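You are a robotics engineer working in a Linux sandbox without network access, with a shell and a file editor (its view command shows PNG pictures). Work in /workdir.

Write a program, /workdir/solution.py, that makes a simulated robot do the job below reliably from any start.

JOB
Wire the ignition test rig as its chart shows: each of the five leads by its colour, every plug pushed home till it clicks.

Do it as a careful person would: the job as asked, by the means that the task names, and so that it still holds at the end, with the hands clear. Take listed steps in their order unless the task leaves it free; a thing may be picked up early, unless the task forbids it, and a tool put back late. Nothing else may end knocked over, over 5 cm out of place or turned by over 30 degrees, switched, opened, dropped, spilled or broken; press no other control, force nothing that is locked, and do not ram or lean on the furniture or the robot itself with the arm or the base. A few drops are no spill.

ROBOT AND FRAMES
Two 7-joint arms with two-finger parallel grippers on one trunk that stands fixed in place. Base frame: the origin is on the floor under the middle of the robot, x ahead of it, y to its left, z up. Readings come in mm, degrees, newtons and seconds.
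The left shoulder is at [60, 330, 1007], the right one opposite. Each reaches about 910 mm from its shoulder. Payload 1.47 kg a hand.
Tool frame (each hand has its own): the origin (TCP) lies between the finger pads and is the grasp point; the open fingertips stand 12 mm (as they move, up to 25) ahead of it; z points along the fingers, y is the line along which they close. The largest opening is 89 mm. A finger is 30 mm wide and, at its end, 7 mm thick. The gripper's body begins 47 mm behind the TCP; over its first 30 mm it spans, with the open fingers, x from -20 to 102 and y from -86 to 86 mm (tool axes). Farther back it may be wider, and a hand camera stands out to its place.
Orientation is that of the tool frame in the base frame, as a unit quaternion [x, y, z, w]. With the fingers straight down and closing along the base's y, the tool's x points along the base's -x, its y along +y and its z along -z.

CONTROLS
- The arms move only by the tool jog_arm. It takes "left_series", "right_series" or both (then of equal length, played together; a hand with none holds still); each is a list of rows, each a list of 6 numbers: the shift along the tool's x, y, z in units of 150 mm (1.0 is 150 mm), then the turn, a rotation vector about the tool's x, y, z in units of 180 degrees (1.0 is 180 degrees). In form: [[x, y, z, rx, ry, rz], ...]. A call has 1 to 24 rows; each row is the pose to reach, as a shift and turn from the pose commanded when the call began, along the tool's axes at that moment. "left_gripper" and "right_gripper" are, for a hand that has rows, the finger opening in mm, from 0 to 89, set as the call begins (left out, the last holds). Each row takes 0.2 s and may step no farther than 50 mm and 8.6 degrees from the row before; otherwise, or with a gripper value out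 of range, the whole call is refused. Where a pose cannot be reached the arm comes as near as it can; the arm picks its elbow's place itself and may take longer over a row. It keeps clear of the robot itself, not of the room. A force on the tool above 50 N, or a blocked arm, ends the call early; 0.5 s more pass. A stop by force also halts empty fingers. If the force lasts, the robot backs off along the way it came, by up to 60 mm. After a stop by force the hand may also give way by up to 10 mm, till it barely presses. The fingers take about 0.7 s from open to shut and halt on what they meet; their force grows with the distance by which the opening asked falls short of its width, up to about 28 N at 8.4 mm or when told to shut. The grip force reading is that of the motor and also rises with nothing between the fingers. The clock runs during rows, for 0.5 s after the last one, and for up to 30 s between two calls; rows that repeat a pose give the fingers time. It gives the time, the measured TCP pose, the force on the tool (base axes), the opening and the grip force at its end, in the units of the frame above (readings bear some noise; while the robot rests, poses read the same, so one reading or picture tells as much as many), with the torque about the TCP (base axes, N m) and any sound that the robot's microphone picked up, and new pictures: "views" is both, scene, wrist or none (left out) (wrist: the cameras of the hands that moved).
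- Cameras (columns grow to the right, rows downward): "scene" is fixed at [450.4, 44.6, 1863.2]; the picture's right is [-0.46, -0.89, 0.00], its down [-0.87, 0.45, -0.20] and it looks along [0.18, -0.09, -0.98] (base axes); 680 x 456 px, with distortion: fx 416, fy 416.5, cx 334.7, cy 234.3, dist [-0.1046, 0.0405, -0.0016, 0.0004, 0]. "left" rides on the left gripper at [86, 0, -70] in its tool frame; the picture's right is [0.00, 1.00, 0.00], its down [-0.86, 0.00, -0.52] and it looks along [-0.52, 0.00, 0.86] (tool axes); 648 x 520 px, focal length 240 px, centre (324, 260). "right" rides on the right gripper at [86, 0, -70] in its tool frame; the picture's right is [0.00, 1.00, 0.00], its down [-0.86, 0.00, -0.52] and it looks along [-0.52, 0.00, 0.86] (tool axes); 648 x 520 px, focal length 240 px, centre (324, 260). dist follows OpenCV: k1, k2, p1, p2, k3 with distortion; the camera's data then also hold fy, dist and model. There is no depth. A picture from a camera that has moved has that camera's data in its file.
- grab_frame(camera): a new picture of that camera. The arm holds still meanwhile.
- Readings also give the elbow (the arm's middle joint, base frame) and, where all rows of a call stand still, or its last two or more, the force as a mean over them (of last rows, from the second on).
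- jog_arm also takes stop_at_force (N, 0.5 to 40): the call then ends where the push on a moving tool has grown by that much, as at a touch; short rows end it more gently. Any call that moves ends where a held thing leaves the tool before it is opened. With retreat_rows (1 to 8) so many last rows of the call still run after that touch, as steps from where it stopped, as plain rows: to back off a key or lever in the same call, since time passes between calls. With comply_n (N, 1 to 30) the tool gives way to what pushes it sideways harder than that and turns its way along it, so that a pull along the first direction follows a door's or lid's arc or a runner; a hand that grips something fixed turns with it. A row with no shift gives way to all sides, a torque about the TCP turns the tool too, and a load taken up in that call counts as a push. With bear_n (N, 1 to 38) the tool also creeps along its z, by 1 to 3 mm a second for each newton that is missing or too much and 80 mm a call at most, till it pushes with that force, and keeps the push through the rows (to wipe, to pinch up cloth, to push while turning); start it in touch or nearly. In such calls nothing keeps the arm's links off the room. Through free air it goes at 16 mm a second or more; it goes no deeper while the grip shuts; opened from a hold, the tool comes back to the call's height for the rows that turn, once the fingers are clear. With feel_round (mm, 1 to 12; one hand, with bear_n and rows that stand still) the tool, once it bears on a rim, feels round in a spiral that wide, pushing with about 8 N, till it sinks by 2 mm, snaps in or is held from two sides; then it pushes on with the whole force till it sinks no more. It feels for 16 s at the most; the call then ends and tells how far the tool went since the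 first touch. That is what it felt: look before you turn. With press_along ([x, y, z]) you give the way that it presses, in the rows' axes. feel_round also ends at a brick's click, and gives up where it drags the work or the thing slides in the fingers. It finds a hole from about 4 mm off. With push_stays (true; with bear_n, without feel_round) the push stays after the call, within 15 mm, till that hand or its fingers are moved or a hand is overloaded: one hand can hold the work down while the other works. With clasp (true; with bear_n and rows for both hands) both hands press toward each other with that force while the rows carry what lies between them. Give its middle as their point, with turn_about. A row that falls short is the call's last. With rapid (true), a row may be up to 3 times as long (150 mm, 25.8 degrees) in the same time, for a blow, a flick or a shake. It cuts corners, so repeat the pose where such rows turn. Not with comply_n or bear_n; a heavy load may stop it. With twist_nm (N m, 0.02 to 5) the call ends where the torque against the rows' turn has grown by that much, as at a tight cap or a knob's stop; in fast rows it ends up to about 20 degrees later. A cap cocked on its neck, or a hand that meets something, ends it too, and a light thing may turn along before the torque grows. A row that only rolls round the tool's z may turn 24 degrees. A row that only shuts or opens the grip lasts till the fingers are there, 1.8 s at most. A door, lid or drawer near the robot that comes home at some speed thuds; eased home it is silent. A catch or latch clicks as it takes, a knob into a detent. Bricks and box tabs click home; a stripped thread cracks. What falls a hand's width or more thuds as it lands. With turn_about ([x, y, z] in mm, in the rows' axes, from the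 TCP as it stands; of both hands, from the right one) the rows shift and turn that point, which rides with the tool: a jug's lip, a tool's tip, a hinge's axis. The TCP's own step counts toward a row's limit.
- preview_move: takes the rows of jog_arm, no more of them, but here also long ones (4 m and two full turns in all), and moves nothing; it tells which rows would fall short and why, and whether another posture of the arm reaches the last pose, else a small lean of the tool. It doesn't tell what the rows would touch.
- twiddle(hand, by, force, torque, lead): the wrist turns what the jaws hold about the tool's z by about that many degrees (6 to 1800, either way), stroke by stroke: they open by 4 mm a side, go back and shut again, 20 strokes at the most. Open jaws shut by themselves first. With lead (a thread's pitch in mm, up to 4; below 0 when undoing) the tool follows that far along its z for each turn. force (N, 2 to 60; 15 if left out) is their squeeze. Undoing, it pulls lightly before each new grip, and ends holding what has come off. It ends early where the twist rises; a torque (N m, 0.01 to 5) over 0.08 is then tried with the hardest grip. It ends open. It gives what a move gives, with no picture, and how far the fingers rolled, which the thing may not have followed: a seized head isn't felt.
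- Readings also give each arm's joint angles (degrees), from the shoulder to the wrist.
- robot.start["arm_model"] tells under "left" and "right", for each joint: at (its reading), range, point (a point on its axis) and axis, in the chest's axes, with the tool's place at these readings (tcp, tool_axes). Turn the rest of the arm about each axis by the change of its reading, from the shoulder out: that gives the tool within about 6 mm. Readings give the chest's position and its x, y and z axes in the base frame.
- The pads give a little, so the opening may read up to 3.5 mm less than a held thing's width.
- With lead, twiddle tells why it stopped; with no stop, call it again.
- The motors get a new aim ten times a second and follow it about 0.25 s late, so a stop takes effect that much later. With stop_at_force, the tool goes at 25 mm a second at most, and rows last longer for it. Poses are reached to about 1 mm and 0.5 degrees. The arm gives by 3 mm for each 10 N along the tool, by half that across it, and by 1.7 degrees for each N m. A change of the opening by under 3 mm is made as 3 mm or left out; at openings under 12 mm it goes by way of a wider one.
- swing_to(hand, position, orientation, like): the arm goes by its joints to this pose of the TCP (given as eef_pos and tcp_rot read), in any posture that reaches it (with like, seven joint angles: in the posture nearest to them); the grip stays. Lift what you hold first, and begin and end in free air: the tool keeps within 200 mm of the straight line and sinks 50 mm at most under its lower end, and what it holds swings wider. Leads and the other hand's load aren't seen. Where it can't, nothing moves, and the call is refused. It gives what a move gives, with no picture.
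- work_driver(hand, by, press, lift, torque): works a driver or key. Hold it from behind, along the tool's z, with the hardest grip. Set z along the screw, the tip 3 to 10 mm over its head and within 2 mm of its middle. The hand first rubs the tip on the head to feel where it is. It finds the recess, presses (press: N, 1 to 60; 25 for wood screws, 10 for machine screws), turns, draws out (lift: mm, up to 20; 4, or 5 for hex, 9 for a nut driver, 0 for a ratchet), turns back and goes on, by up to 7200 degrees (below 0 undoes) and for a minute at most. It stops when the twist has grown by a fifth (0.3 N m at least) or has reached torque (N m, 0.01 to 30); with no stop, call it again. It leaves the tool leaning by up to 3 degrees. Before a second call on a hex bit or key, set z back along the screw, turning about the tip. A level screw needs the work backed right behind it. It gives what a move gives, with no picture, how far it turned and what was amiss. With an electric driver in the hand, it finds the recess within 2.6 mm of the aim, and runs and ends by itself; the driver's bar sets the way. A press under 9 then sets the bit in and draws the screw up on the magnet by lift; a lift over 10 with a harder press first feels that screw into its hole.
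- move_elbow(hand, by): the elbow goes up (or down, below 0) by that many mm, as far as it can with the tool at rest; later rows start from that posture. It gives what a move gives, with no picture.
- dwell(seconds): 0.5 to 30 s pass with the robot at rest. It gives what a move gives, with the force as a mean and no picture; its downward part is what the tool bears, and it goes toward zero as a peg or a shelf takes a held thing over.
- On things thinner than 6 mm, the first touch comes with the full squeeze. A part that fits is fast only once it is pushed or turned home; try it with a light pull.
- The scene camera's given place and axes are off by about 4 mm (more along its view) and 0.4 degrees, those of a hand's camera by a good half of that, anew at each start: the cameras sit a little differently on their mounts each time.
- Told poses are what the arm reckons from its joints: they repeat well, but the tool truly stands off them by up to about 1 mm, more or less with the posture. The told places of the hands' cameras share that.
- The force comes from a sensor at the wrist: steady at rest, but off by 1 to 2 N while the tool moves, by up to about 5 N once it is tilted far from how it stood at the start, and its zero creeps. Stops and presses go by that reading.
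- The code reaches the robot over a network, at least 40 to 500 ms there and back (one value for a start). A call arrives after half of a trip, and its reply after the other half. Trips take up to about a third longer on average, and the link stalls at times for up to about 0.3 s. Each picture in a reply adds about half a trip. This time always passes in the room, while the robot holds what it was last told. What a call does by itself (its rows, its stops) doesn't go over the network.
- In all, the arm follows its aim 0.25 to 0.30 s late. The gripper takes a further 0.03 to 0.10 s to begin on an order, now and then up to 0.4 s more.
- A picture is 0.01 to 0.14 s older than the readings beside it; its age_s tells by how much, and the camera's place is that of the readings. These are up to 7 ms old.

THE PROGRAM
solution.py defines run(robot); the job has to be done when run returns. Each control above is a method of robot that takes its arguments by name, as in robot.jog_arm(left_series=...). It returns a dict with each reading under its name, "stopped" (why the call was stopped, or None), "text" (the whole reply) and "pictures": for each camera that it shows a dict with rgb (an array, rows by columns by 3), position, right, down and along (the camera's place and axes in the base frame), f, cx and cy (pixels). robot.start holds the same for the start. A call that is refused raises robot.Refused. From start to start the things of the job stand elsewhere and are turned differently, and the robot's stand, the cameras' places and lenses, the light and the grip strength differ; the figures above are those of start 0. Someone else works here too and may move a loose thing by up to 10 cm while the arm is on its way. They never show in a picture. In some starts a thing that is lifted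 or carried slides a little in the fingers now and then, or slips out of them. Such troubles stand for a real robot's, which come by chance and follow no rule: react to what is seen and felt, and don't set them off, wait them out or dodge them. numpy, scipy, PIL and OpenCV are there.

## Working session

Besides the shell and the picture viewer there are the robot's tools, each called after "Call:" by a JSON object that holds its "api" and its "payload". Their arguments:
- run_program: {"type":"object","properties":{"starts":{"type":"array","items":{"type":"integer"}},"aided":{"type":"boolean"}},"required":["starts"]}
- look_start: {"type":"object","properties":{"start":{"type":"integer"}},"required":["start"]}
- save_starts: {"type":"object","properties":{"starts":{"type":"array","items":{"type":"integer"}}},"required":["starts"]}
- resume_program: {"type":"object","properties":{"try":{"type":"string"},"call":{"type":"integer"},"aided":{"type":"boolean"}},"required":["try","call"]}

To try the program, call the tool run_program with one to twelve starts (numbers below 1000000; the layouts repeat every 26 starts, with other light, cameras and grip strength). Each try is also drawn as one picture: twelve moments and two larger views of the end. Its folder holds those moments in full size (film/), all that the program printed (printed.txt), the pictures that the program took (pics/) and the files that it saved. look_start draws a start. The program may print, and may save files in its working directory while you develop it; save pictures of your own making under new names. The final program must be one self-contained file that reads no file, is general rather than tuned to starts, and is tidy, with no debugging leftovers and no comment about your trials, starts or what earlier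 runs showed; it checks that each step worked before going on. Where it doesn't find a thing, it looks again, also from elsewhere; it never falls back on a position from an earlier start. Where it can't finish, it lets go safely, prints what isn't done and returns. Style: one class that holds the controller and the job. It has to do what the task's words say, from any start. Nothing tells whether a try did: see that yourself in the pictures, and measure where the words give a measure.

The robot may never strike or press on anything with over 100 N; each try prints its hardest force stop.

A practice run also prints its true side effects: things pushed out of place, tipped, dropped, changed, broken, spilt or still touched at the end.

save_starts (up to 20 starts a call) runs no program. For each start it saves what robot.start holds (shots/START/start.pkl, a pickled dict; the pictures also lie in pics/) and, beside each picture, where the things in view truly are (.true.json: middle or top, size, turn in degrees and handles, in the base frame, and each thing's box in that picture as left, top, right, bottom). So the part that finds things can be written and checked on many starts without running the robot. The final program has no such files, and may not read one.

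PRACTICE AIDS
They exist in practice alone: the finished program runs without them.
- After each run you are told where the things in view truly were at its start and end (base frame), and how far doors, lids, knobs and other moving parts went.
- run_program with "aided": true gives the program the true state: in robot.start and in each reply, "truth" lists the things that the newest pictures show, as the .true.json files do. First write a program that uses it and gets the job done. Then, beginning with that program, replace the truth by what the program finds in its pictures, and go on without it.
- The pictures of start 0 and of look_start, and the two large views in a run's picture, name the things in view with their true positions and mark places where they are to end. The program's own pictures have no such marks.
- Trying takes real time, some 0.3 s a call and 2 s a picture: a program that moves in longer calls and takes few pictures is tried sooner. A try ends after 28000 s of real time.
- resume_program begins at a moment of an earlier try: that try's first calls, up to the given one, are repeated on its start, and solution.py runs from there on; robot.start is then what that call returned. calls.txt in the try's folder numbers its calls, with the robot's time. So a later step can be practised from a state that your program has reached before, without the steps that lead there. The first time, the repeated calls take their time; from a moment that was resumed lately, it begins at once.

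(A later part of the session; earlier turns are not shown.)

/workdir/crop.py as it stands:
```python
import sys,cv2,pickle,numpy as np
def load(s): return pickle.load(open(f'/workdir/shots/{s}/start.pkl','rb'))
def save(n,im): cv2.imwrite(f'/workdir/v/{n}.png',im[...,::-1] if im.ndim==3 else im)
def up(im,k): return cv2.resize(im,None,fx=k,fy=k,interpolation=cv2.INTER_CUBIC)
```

View /workdir/v/c0.png

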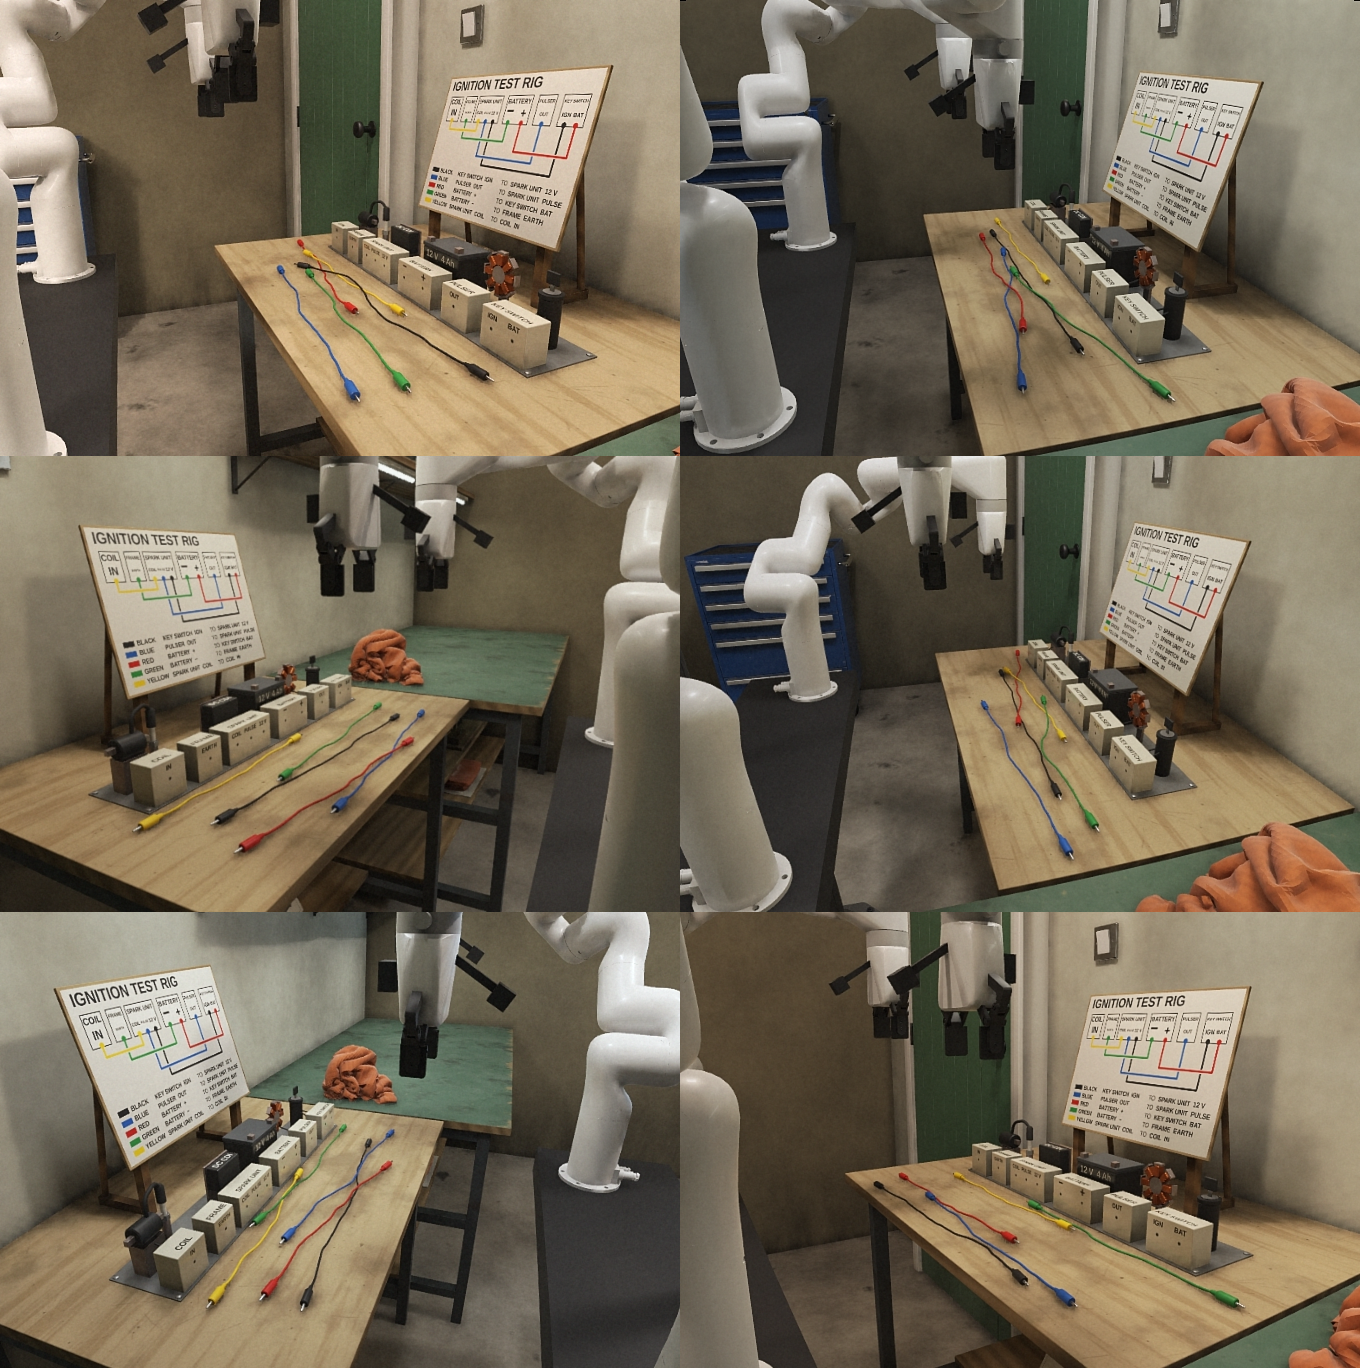

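View /workdir/v/c1.png

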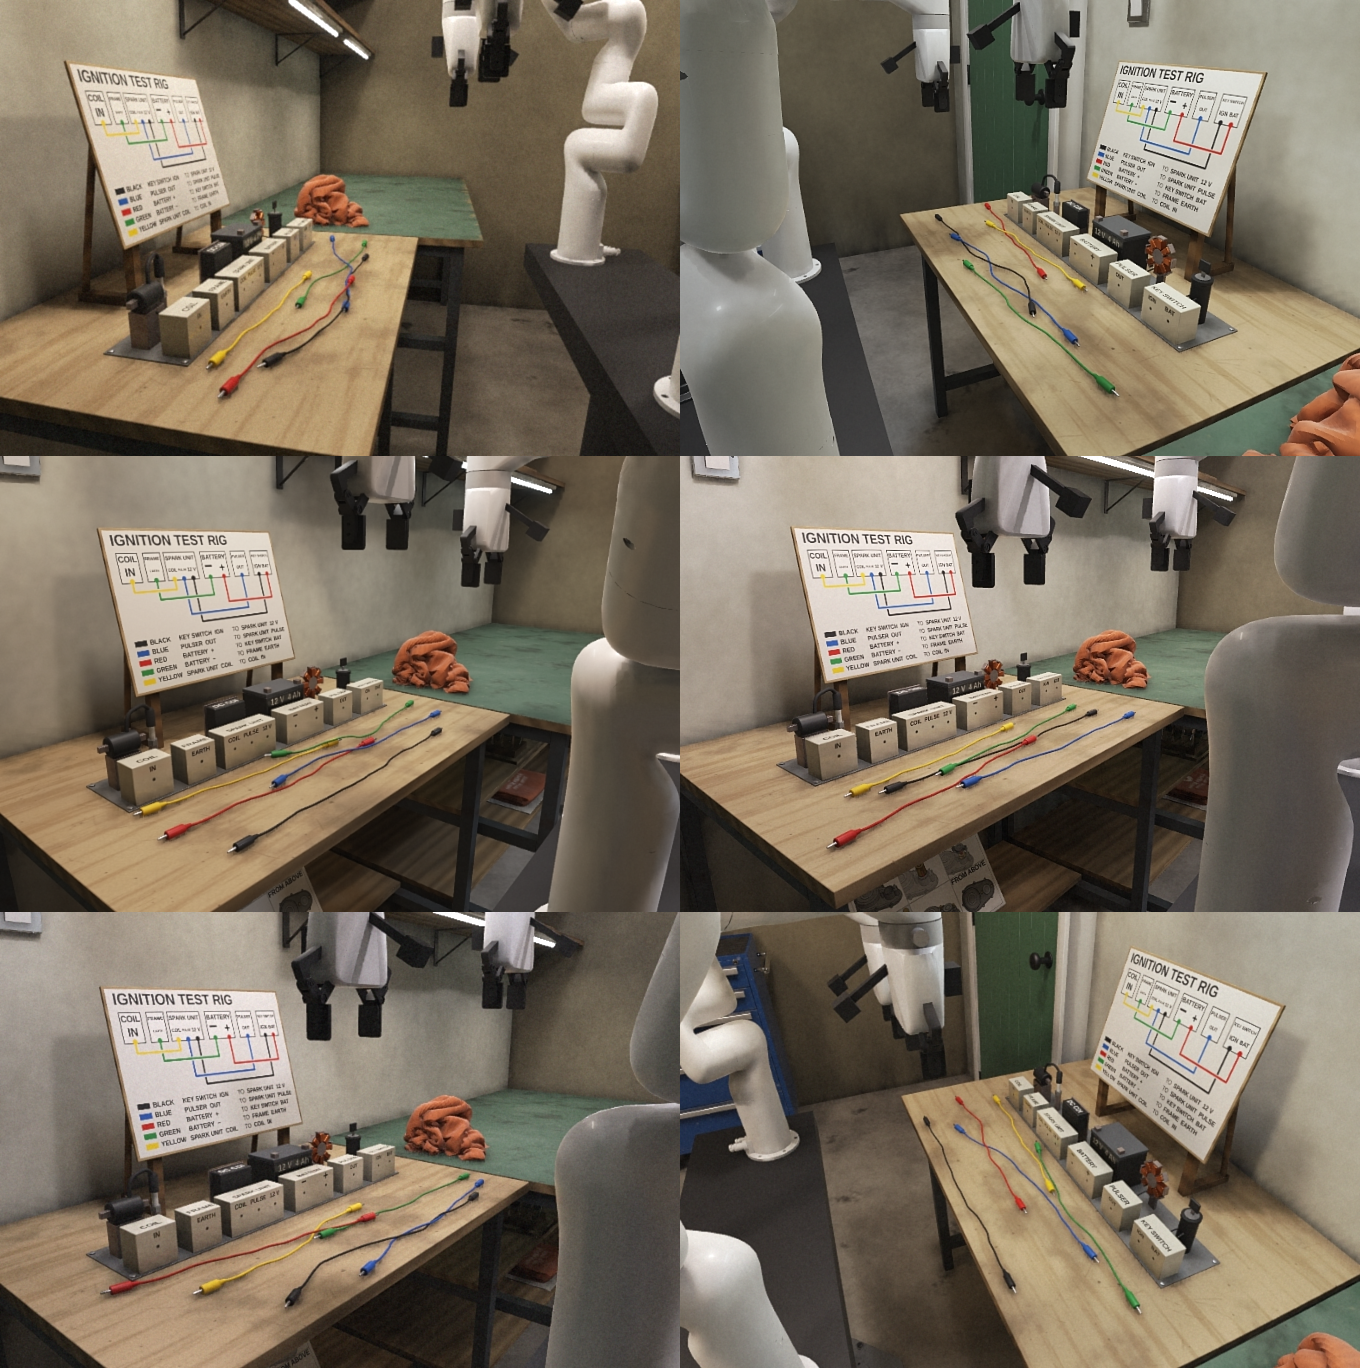

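View /workdir/v/c2.png

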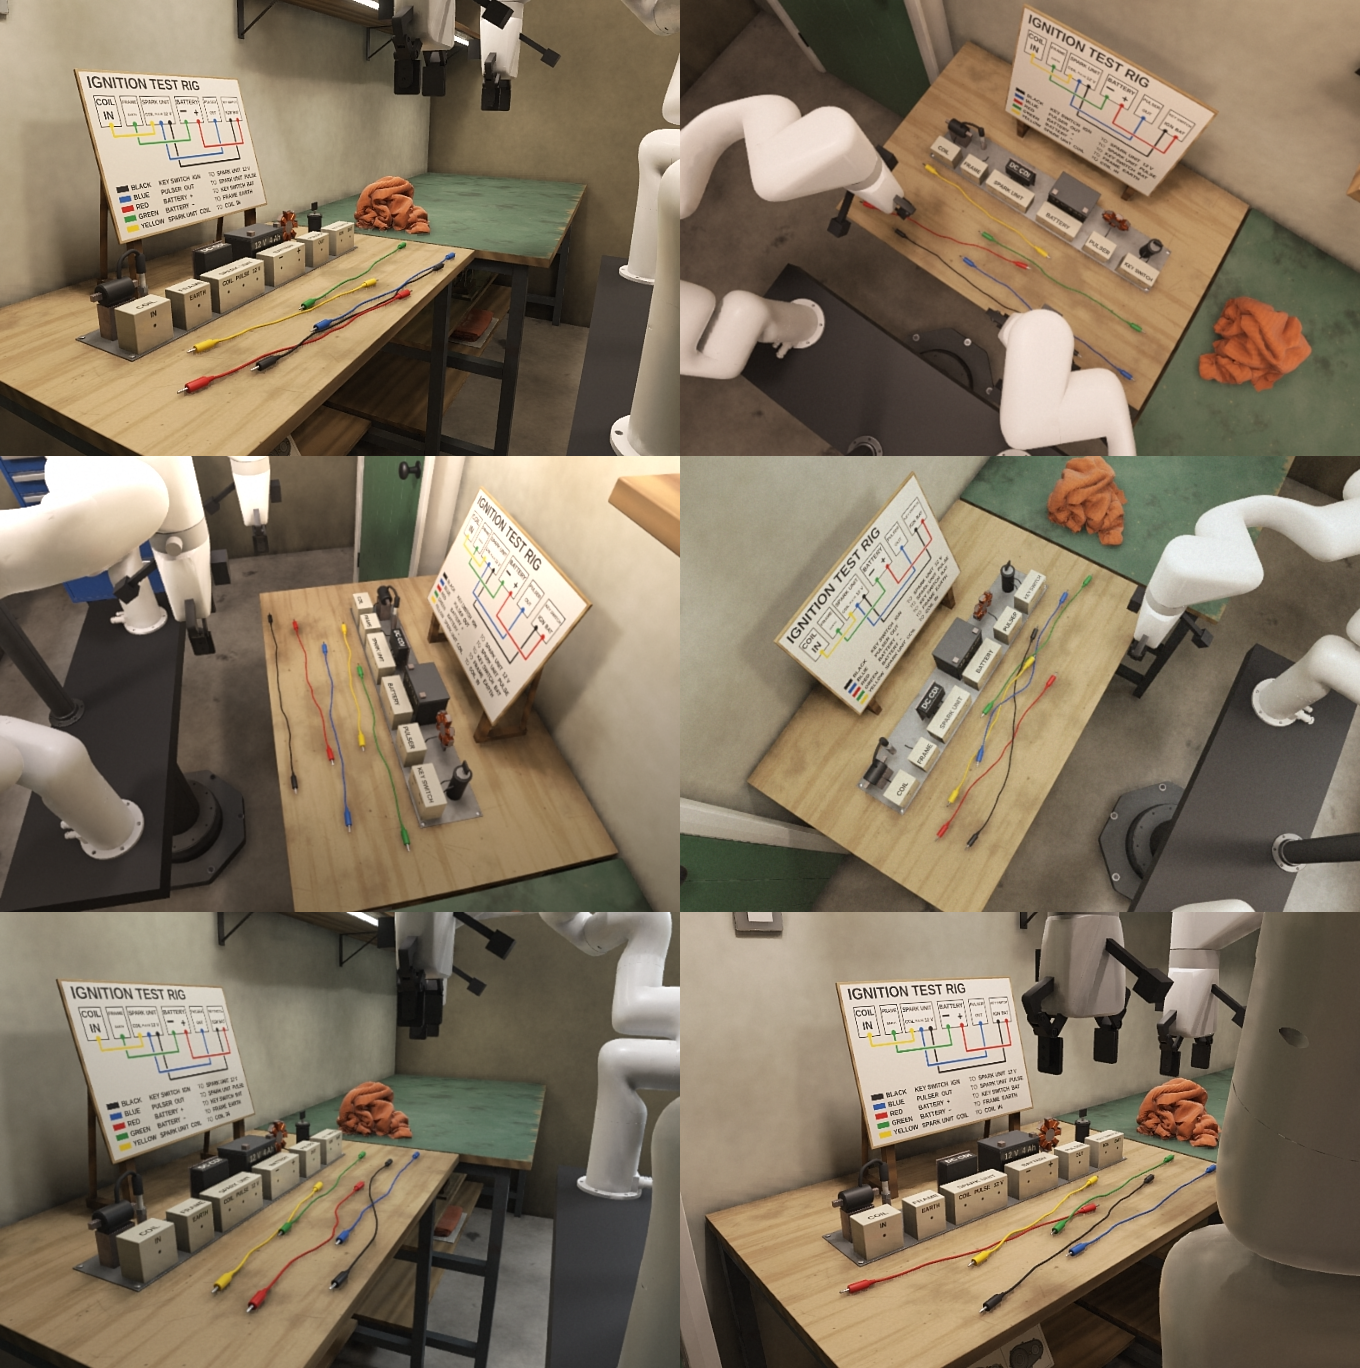

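View /workdir/v/c3.png

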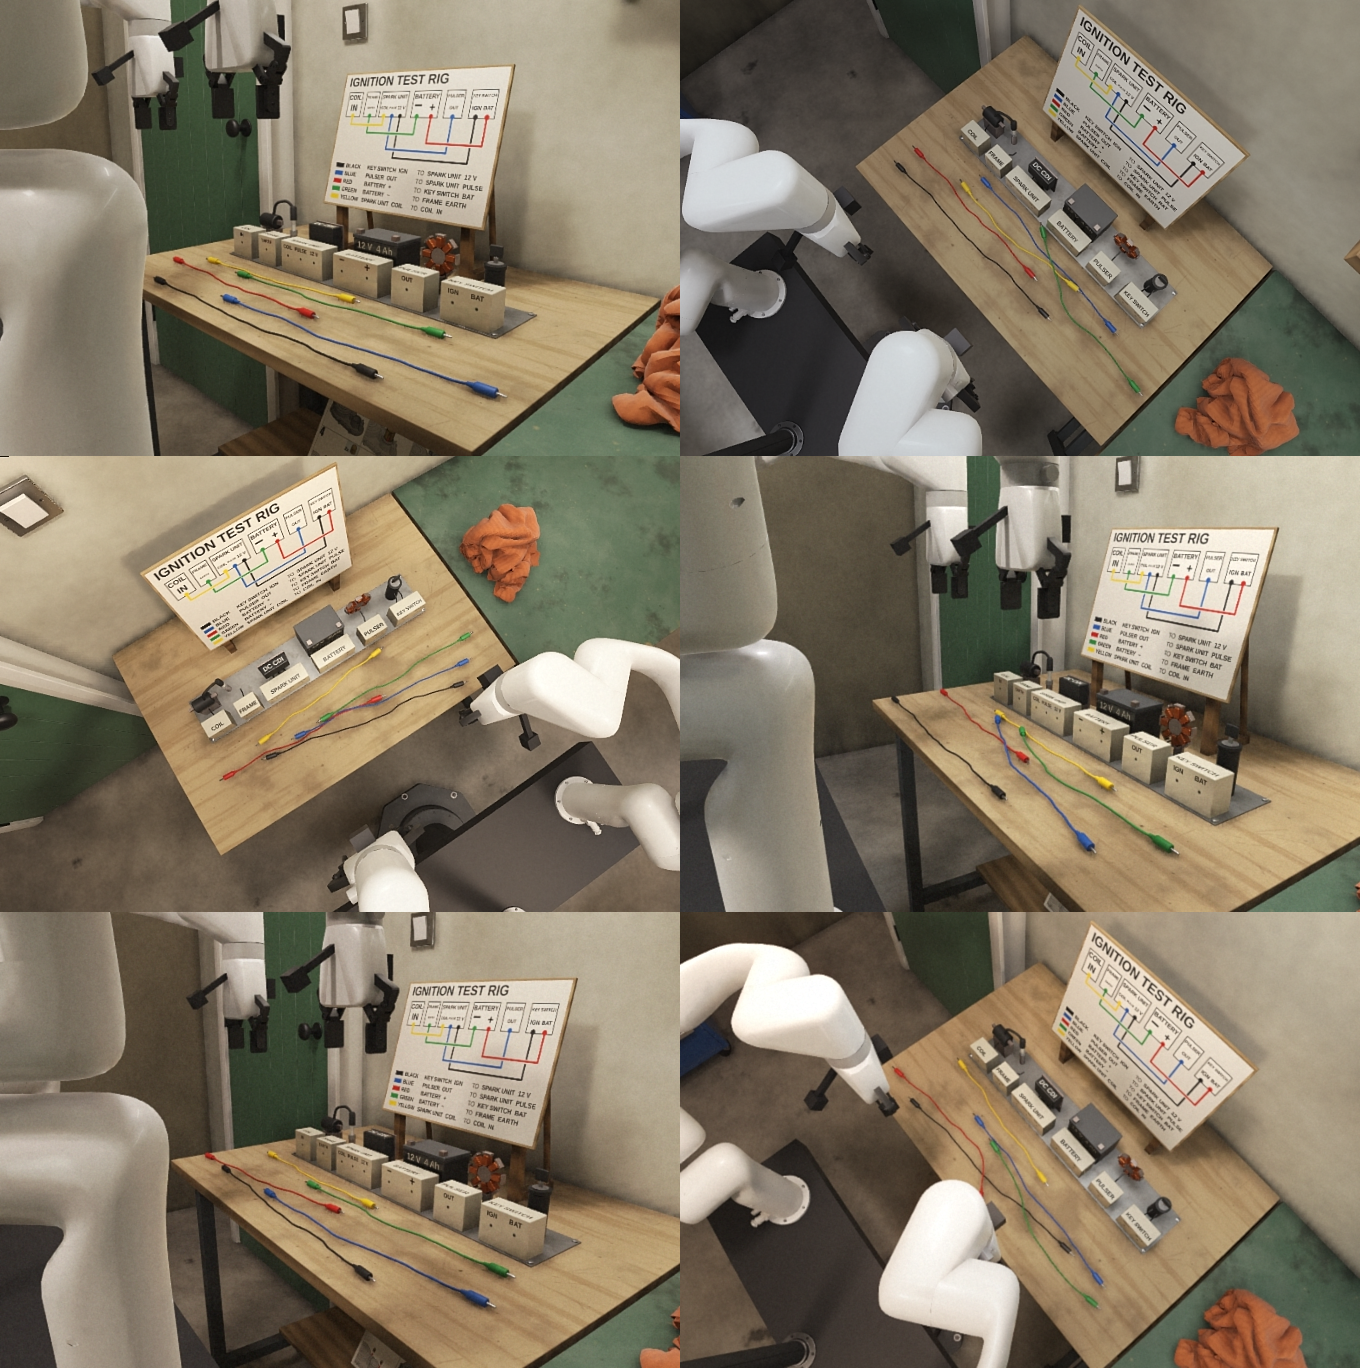

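```bash
cd /workdir; cat > base.py <<'E'
import numpy as np, cv2, pickle
from scipy.spatial.transform import Rotation as Rot
DOWN=np.diag([-1.,1.,-1.])
def rot(axis,deg):
    a=np.asarray(axis,float); return Rot.from_rotvec(a/np.linalg.norm(a)*np.radians(deg)).as_matrix()
X,Y,Z=np.eye(3)
def ori(yaw=0,pitch=0,roll=0):
    return rot(Z,yaw)@rot(X,roll)@rot(Y,-pitch)@DOWN
class Bot:
    def __init__(s,robot):
        s.r=robot; s.last=robot.start; s.cmd={}; s.n=0; s.log=[]
        for h in('left','right'): s.cmd[h]=s.pose(h)
    def pose(s,h):
        return np.array(s.last[h+'_eef_pos'],float),Rot.from_quat(s.last[h+'_tcp_rot']).as_matrix()
    def rows(s,h,way,mm=40,deg=8):
        p0,R0=s.cmd[h]; p,R=p0,R0; out=[]
        for q,S in way:
            q=np.array(q,float)
            rv=Rot.from_matrix(R.T@S).as_rotvec()
            n=max(1,int(np.ceil(max(np.linalg.norm(q-p)/mm,np.degrees(np.linalg.norm(rv))/deg))))
            for i in range(1,n+1):
                out.append((p+(q-p)*i/n,R@Rot.from_rotvec(rv*i/n).as_matrix()))
            p,R=q,S
        return out
    def move(s,ways,grip=None,mm=40,deg=8,views=None,quiet=False,**kw):
        rows={h:s.rows(h,w,mm,deg) for h,w in ways.items()}
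        n=max(len(r) for r in rows.values())
        for h in rows: rows[h]+= [rows[h][-1]]*(n-len(rows[h]))
        for i in range(0,n,20):
            a=dict(kw)
            for h in rows:
                p0,R0=s.cmd[h]
                a[h+'_series']=[list(R0.T@(p-p0)/150)+list(Rot.from_matrix(R0.T@R).as_rotvec()/np.pi) for p,R in rows[h][i:i+20]]
                a[h+'_series']=[[float(v) for v in r] for r in a[h+'_series']]
                if grip is not None: a[h+'_gripper']=float(grip)
            if views and i+20>=n: a['views']=views
            s.last=s.r.jog_arm(**a)
            for h in rows: s.cmd[h]=rows[h][i:i+20][-1]
            if s.last['stopped'] or any(k in kw for k in('bear_n','comply_n')):
                for h in rows: s.cmd[h]=s.pose(h)
                break
        if not quiet:
            for h in rows:
                p,R=s.pose(h)
                print(f"t={s.last['clock']} {h} p={p} err={np.round(p-rows[h][-1][0],1)} rerr={np.round(np.degrees(Rot.from_matrix(R@rows[h][-1][1].T).as_rotvec()),1)} F={s.last[h+'_wrist_force']} T={s.last[h+'_torque']} open={s.last[h+'_opening']} g={s.last[h+'_grip_force']} q={s.last[h+'_joint angles']} stop={s.last['stopped']}")
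        s.keep(s.last)
        return s.last
    def keep(s,r):
        if r.get('pictures'):
            s.log.append(r)
    def grab(s,c):
        r=s.r.grab_frame(camera=c); s.keep(r); return r
    def dump(s):
        pickle.dump(s.log,open('log.pkl','wb'))
E
cat > t1.py <<'E'
def run(robot):
    b=Bot(robot)
    try:
        r=b.move({'left':[([560,200,950],ori())],'right':[([560,-200,950],ori())]},views='wrist')
        print(r['text']); print(list(r.keys()))
        r=b.move({'left':[([620,200,830],ori())],'right':[([620,-200,830],ori())]},views='wrist')
        r=b.move({'left':[([650,200,790],ori(0,10))],'right':[([650,-200,790],ori(0,10))]},views='wrist')
        r=b.move({'left':[([650,100,790],ori(0,10))],'right':[([650,-300,790],ori(0,10))]},views='wrist')
        r=b.move({'left':[([650,280,790],ori(0,10))],'right':[([650,-60,790],ori(0,10))]},views='wrist')
        r=b.move({'left':[([611,359,850],ori(0,0))],'right':[([568,-189,850],ori(0,0))]},views='wrist')
        r=b.move({'left':[([611,359,780],ori(0,0))],'right':[([568,-189,780],ori(0,0))]},views='wrist')
        r=b.move({'left':[([611,359,780],ori(90,0))],'right':[([568,-189,780],ori(-90,0))]},grip=30,views='both')
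        r=b.grab('left'); print(r['text'],list(r.keys()))
        r=robot.preview_move(left_series=[[0,2,0,0,0,0],[0,4,0,0,0,0]]); print(r)
        r=b.move({'left':[([611,359,880],ori(90,0))],'right':[([568,-189,880],ori(-90,0))]},grip=13,views='wrist')
        r=b.move({'left':[([550,200,1000],ori(0,40))],'right':[([550,-200,1000],ori(0,40))]},grip=89,views='both')
    finally:
        b.dump()
E
cat base.py t1.py > solution.py
```

```text
(no output)
```

Call:
{"api": "run_program", "payload": {"starts": [0], "aided": true}}

```text
start 0: the program ran to its end; ended at 27 s after 12 calls; force stops 0; side effects: none; picture: runs/003_start0/film.png
truly, at the start (base frame, mm): black lead middle [558.0, 85.0, 742.0]; black plug middle [546.0, 359.0, 746.0], turned 2.0 degrees; black plug middle [568.0, -189.0, 746.0], turned -178.0 degrees; blue lead middle [679.0, -78.0, 742.0]; blue plug middle [689.0, 170.0, 746.0], turned -3.0 degrees; blue plug middle [667.0, -326.0, 746.0], turned 177.0 degrees; red lead middle [612.0, 133.0, 742.0]; red plug middle [611.0, 359.0, 746.0], turned 0.0 degrees; red plug middle [611.0, -92.0, 746.0], turned 180.0 degrees; green lead middle [634.0, -244.0, 743.0]; green plug middle [709.0, -34.0, 746.0], turned 74.0 degrees; green plug middle [610.0, -467.0, 746.0], turned 176.0 degrees; yellow lead middle [643.0, 2.0, 743.0]; yellow plug middle [641.0, 195.0, 746.0], turned -7.0 degrees; yellow plug middle [669.0, -190.0, 746.0], turned -175.0 degrees
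truly, at the end (base frame, mm): black lead middle [558.0, 85.0, 742.0]; black plug middle [568.0, -189.0, 746.0], turned -178.0 degrees; blue lead middle [679.0, -78.0, 742.0]; blue plug middle [689.0, 170.0, 746.0], turned -3.0 degrees; blue plug middle [667.0, -326.0, 746.0], turned 177.0 degrees; red lead middle [612.0, 133.0, 742.0]; red plug middle [611.0, 359.0, 746.0], turned 0.0 degrees; red plug middle [611.0, -92.0, 746.0], turned 180.0 degrees; green lead middle [634.0, -244.0, 743.0]; green plug middle [709.0, -34.0, 746.0], turned 74.0 degrees; green plug middle [610.0, -467.0, 746.0], turned 176.0 degrees; yellow lead middle [643.0, 2.0, 743.0]; yellow plug middle [641.0, 195.0, 746.0], turned -7.0 degrees; yellow plug middle [669.0, -190.0, 746.0], turned -175.0 degrees
5.0, 746.0], [688.0, 145.0, 746.0]], 'top_z': 746.0}, {'name': 'blue plug', 'centre': [689.0, 170.0, 746.0], 'size': [13.0, 13.0, 54.0], 'yaw': -3.0, 'tilt': 90, 'foot_top_z': [740.0, 753.0]}, {'name': 'blue plug', 'centre': [667.0, -326.0, 746.0], 'size': [13.0, 13.0, 54.0], 'yaw': 177.0, 'tilt': 90, 'foot_top_z': [740.0, 753.0]}, {'name': 'red lead', 'centre': [612.0, 133.0, 742.0], 'corners': [[611.0, 334.0, 746.0], [611.0, -67.0, 746.0], [611.0, -67.0, 746.0], [611.0, 334.0, 746.0]], 'top_z': 746.0}, {'name': 'red plug', 'centre': [611.0, 359.0, 746.0], 'size': [13.0, 13.0, 54.0], 'yaw': 0.0, 'tilt': 90, 'foot_top_z': [740.0, 753.0]}, {'name': 'red plug', 'centre': [611.0, -92.0, 746.0], 'size': [13.0, 13.0, 54.0], 'yaw': 180.0, 'tilt': 90, 'foot_top_z': [740.0, 753.0]}, {'name': 'green lead', 'centre': [634.0, -244.0, 743.0], 'corners': [[612.0, -442.0, 746.0], [612.0, -442.0, 746.0], [697.0, -56.0, 747.0], [697.0, -56.0, 747.0]], 'top_z': 747.0}, {'name': 'green plug', 'centre': [709.0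, -34.0, 746.0], 'size': [13.0, 13.0, 54.0], 'yaw': 74.0, 'tilt': 90, 'foot_top_z': [740.0, 753.0]}, {'name': 'green plug', 'centre': [610.0, -467.0, 746.0], 'size': [13.0, 13.0, 54.0], 'yaw': 176.0, 'tilt': 90, 'foot_top_z': [740.0, 753.0]}, {'name': 'yellow lead', 'centre': [643.0, 2.0, 743.0], 'corners': [[637.0, 171.0, 746.0], [666.0, -165.0, 746.0], [666.0, -165.0, 746.0], [637.0, 171.0, 746.0]], 'top_z': 746.0}, {'name': 'yellow plug', 'centre': [641.0, 195.0, 746.0], 'size': [13.0, 13.0, 54.0], 'yaw': -7.0, 'tilt': 90, 'foot_top_z': [740.0, 753.0]}, {'name': 'yellow plug', 'centre': [669.0, -190.0, 746.0], 'size': [13.0, 13.0, 54.0], 'yaw': -175.0, 'tilt': 90, 'foot_top_z': [740.0, 753.0]}], 'pictures': {}}
t=22.5 left p=[610.1 358.9 878.5] err=[-0.9 -0.1 -1.5] rerr=[ 0.2 -0.   0.2] F=[-0.2, 0.1, 0.0] T=[-0.01, -0.04, 0.0] open=12.8 g=0.1 q=[-6.4, 20.6, 3.8, 105.3, -1.7, 54.1, -91.8] stop=None
t=22.5 right p=[ 568.3 -189.2  880.7] err=[ 0.3 -0.2  0.7] rerr=[0.  0.  0.2] F=[0.0, -0.1, 0.0] T=[-0.01, 0.0, 0.0] open=12.8 g=0.1 q=[21.5, 16.3, -6.5, 111.2, 2.3, 52.7, -76.2] stop=None
t=26.8 left p=[ 550.2  199.8 1000.1] err=[ 0.2 -0.2  0.1] rerr=[-0.1 -0.2 -0. ] F=[-0.2, 0.0, -0.2] T=[0.01, 0.0, -0.01] open=88.8 g=0.0 q=[5.4, -13.8, 9.0, 142.0, -31.0, 14.5, -137.4] stop=None
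t=26.8 right p=[ 549.7 -200.4 1000.4] err=[-0.3 -0.4  0.4] rerr=[-0.1  0.  -0. ] F=[0.3, 0.0, 0.0] T=[0.02, 0.04, 0.0] open=88.8 g=0.0 q=[26.9, -13.7, -12.2, 140.7, -42.2, 17.9, -129.4] stop=None
```

```bash
cd /workdir; ls runs/003_start0 runs/003_start0/pics; cut -c1-420 runs/003_start0/printed.txt; cat runs/003_start0/calls.txt
```

```text
runs/003_start0:
calls.txt
film
film.png
log.pkl
pics
printed.txt
solution.py

runs/003_start0/pics:
000_left.json
000_left.png
000_right.json
000_right.png
000_scene.json
000_scene.png
001_left.json
001_left.png
001_right.json
001_right.png
002_left.json
002_left.png
002_right.json
002_right.png
003_left.json
003_left.png
003_right.json
003_right.png
005_left.json
005_left.png
005_right.json
005_right.png
006_left.json
006_left.png
006_right.json
006_right.png
007_left.json
007_left.png
007_right.json
007_right.png
009_left.json
009_left.png
009_right.json
009_right.png
010_left.json
010_left.png
010_right.json
010_right.png
010_scene.json
010_scene.png
011_left.json
011_left.png
013_left.json
013_left.png
013_right.json
013_right.png
014_left.json
014_left.png
014_right.json
014_right.png
014_scene.json
014_scene.png
t=2.4 left p=[559.5 199.4 951. ] err=[-0.5 -0.6  1. ] rerr=[0. 0. 0.] F=[-0.1, 0.0, 0.0] T=[-0.01, -0.02, 0.0] open=88.8 g=0.1 q=[33.7, 10.2, -20.4, 107.9, 4.0, 62.6, -168.2] stop=None
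t=2.4 right p=[ 559.3 -198.7  949.8] err=[-0.7  1.3 -0.2] rerr=[ 0.  -0.1  0. ] F=[0.1, -0.2, 0.0] T=[0.03, 0.0, 0.0] open=88.8 g=0.0 q=[63.4, 15.3, -53.3, 107.8, 13.6, 63.5, -175.1] stop=None
clock: 2.4
left_eef_pos: [559.5, 199.4, 951.0]
left_tcp_rot: [0.0, 1.0, 0.0, 0.0]
left_wrist_force: [-0.1, 0.0, 0.0]
left_torque: [-0.01, -0.02, 0.0]
left_opening: 88.8
left_grip_force: 0.1
left_joint angles: [33.7, 10.2, -20.4, 107.9, 4.0, 62.6, -168.2]
left_elbow: [154.0, 290.1, 1287.1]
right_eef_pos: [559.3, -198.7, 949.8]
right_tcp_rot: [0.0, 1.0, 0.0, 0.001]
right_wrist_force: [0.1, -0.2, 0.0]
right_torque: [0.03, 0.0, 0.0]
right_opening: 88.8
right_grip_force: 0.0
right_joint angles: [63.4, 15.3, -53.3, 107.8, 13.6, 63.5, -175.1]
right_elbow: [145.8, -252.9, 1281.0]
left joints allow a turn about the tool's z of: [10.0, -360.0]
right joints allow a turn about the tool's z of: [360.0, 0.0]
chest position: [0.1, -0.1, 1006.9]
chest axes: [[1.0, 0.0, 0.0], [0.0, 1.0, 0.0], [0.0, 0.0, 1.0]]
['stopped', 'text', 'clock', 'left_eef_pos', 'left_tcp_rot', 'left_wrist_force', 'left_torque', 'left_opening', 'left_grip_force', 'left_joint angles', 'left_elbow', 'right_eef_pos', 'right_tcp_rot', 'right_wrist_force', 'right_torque', 'right_opening', 'right_grip_force', 'right_joint angles', 'right_elbow', "left joints allow a turn about the tool's z of", "right joints allow a turn about the tool's z of", 'chest p
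t=4.8 left p=[619.3 199.7 830.3] err=[-0.7 -0.3  0.3] rerr=[0.  0.  0.1] F=[-0.3, -0.1, 0.0] T=[0.01, -0.05, 0.01] open=88.8 g=0.0 q=[28.9, 29.9, -18.2, 101.3, 11.6, 50.5, -174.4] stop=None
t=4.8 right p=[ 620.2 -200.2  831. ] err=[ 0.2 -0.2  1. ] rerr=[ 0.  -0.1  0. ] F=[0.2, 0.0, 0.1] T=[-0.01, 0.03, 0.0] open=88.8 g=0.0 q=[30.6, 30.3, -20.3, 101.2, 13.0, 50.8, -175.4] stop=None
t=6.7 left p=[649.8 199.  790.8] err=[-0.2 -1.   0.8] rerr=[ 0.1 -0.1  0. ] F=[-0.1, 0.2, -0.5] T=[-0.03, -0.03, 0.0] open=88.8 g=0.1 q=[22.2, 33.0, -9.9, 105.8, 5.3, 31.9, -169.9] stop=None
t=6.7 right p=[ 650.  -200.1  791.5] err=[ 0.  -0.1  1.5] rerr=[ 0.   0.  -0.1] F=[0.2, -0.3, 0.1] T=[0.04, 0.03, 0.01] open=88.8 g=0.1 q=[26.7, 33.6, -14.9, 105.6, 10.4, 32.5, -173.3] stop=None
t=8.9 left p=[650.1  98.9 789.8] err=[ 0.1 -1.1 -0.2] rerr=[0.1 0.  0. ] F=[-0.1, -0.1, -0.1] T=[0.03, 0.0, 0.0] open=88.8 g=0.0 q=[28.6, 38.0, -7.3, 96.9, 0.8, 36.1, -157.4] stop=None
t=8.9 right p=[ 649.8 -297.3  789.7] err=[-0.2  2.7 -0.3] rerr=[-0.1  0.1 -0.1] F=[0.1, 0.0, -0.2] T=[0.0, 0.0, 0.0] open=88.8 g=0.0 q=[2.4, 30.5, 0.9, 109.5, -2.2, 30.0, -174.9] stop=None
t=11.7 left p=[650.5 279.3 790.6] err=[ 0.5 -0.7  0.6] rerr=[ 0.1 -0.1  0. ] F=[0.0, -0.1, -0.3] T=[0.02, 0.0, 0.0] open=88.8 g=0.1 q=[0.3, 30.8, 5.1, 109.1, -6.9, 30.4, -169.9] stop=None
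t=11.7 right p=[649.9 -60.5 791.3] err=[-0.1 -0.5  1.3] rerr=[ 0.   0.  -0.2] F=[0.2, 0.1, -0.2] T=[-0.02, 0.04, 0.0] open=88.8 g=0.1 q=[19.7, 40.6, 7.1, 91.8, -13.9, 39.5, -145.0] stop=None
t=14.2 left p=[610.8 358.9 850.4] err=[-0.2 -0.1  0.4] rerr=[-0.2  0.  -0. ] F=[-0.1, 0.0, -0.1] T=[0.0, -0.02, 0.01] open=88.8 g=0.1 q=[-22.1, 24.4, 21.3, 106.6, -10.8, 51.0, -175.8] stop=None
t=14.2 right p=[ 568.4 -188.6  849.3] err=[ 0.4  0.4 -0.7] rerr=[0.  0.2 0. ] F=[0.1, -0.1, 0.0] T=[0.0, 0.01, 0.0] open=88.8 g=0.2 q=[5.1, 19.4, 11.2, 112.7, -4.9, 48.5, -161.1] stop=None
t=16.1 left p=[610.1 359.1 779.8] err=[-0.9  0.1 -0.2] rerr=[0.  0.1 0. ] F=[-0.1, -0.1, -0.2] T=[0.01, -0.01, 0.0] open=88.8 g=0.0 q=[-20.6, 31.6, 19.1, 108.6, -14.8, 42.2, -173.1] stop=None
t=16.1 right p=[ 568.5 -189.5  780.2] err=[ 0.5 -0.5  0.2] rerr=[0.  0.1 0. ] F=[0.5, -0.2, 0.1] T=[0.01, 0.07, 0.0] open=88.8 g=0.1 q=[5.4, 26.9, 10.5, 114.8, -7.4, 39.1, -159.5] stop=None
t=20.0 left p=[611.6 359.  780.1] err=[0.6 0.  0.1] rerr=[-0.2 -0.2  0.1] F=[-0.1, 0.1, -0.1] T=[-0.01, -0.02, 0.0] open=29.6 g=0.0 q=[-5.9, 30.2, 3.1, 108.8, -2.0, 41.0, -91.6] stop=None
t=20.0 right p=[ 568.3 -188.8  780.2] err=[0.3 0.2 0.2] rerr=[0.  0.  0.2] F=[0.2, 0.1, 0.2] T=[-0.02, 0.03, 0.01] open=29.6 g=0.0 q=[21.5, 26.5, -6.3, 115.0, 4.5, 38.7, -77.8] stop=None
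taken ['stopped', 'text', 'taken', 'truth', 'pictures']
{'stopped': None, 'text': "left hand would fall short: row 2 (row 2: the arm would meet the robot's body; short by 240.0 mm and 0.0 degrees; no clear posture reaches the last pose from here)", 'left hand would fall short': "row 2 (row 2: the arm would meet the robot's body; short by 240.0 mm and 0.0 degrees; no clear posture reaches the last pose from here)", 'truth': [{'name': 'black lead', 'centre': [558.0, 85.0, 7
t=22.5 left p=[610.1 358.9 878.5] err=[-0.9 -0.1 -1.5] rerr=[ 0.2 -0.   0.2] F=[-0.2, 0.1, 0.0] T=[-0.01, -0.04, 0.0] open=12.8 g=0.1 q=[-6.4, 20.6, 3.8, 105.3, -1.7, 54.1, -91.8] stop=None
t=22.5 right p=[ 568.3 -189.2  880.7] err=[ 0.3 -0.2  0.7] rerr=[0.  0.  0.2] F=[0.0, -0.1, 0.0] T=[-0.01, 0.0, 0.0] open=12.8 g=0.1 q=[21.5, 16.3, -6.5, 111.2, 2.3, 52.7, -76.2] stop=None
t=26.8 left p=[ 550.2  199.8 1000.1] err=[ 0.2 -0.2  0.1] rerr=[-0.1 -0.2 -0. ] F=[-0.2, 0.0, -0.2] T=[0.01, 0.0, -0.01] open=88.8 g=0.0 q=[5.4, -13.8, 9.0, 142.0, -31.0, 14.5, -137.4] stop=None
t=26.8 right p=[ 549.7 -200.4 1000.4] err=[-0.3 -0.4  0.4] rerr=[-0.1  0.  -0. ] F=[0.3, 0.0, 0.0] T=[0.02, 0.04, 0.0] open=88.8 g=0.0 q=[26.9, -13.7, -12.2, 140.7, -42.2, 17.9, -129.4] stop=None
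1 2.4 s jog_arm
2 4.8 s jog_arm
3 6.7 s jog_arm
4 8.9 s jog_arm
5 11.7 s jog_arm
6 14.2 s jog_arm
7 16.1 s jog_arm
8 20.0 s jog_arm
9 20.4 s grab_frame
10 20.5 s preview_move
11 22.5 s jog_arm
12 26.8 s jog_arm
```

```bash
cd /workdir; cat >> crop.py <<'E'
def rd(p): return cv2.imread(p)[...,::-1]
def sheet(paths,n,cols=2,flip=True,k=1,box=None):
    ims=[]
    for p in paths:
        im=rd(p)
        if flip and 'scene' not in p: im=im[::-1,::-1]
        if box: im=im[box[1]:box[3],box[0]:box[2]]
        im=np.ascontiguousarray(up(im,k) if k!=1 else im)
        cv2.putText(im,p.split('/')[-1][:-4],(4,14),0,0.5,(255,255,0),1)
        ims.append(im)
    h=max(i.shape[0] for i in ims); w=max(i.shape[1] for i in ims)
    ims=[np.pad(i,((0,h-i.shape[0]),(0,w-i.shape[1]),(0,0))) for i in ims]
    while len(ims)%cols: ims.append(np.zeros_like(ims[0]))
    save(n,np.vstack([np.hstack(ims[i:i+cols]) for i in range(0,len(ims),cols)]))
E
python3 -c "
from crop import *
D='runs/003_start0/pics/'
sheet([D+f'{i:03d}_{h}.png' for i in (1,2,3) for h in ('left','right')],'a')
sheet([D+f'{i:03d}_{h}.png' for i in (6,10,14) for h in ('left','right')],'b')
"
```

```text
(no output)
```

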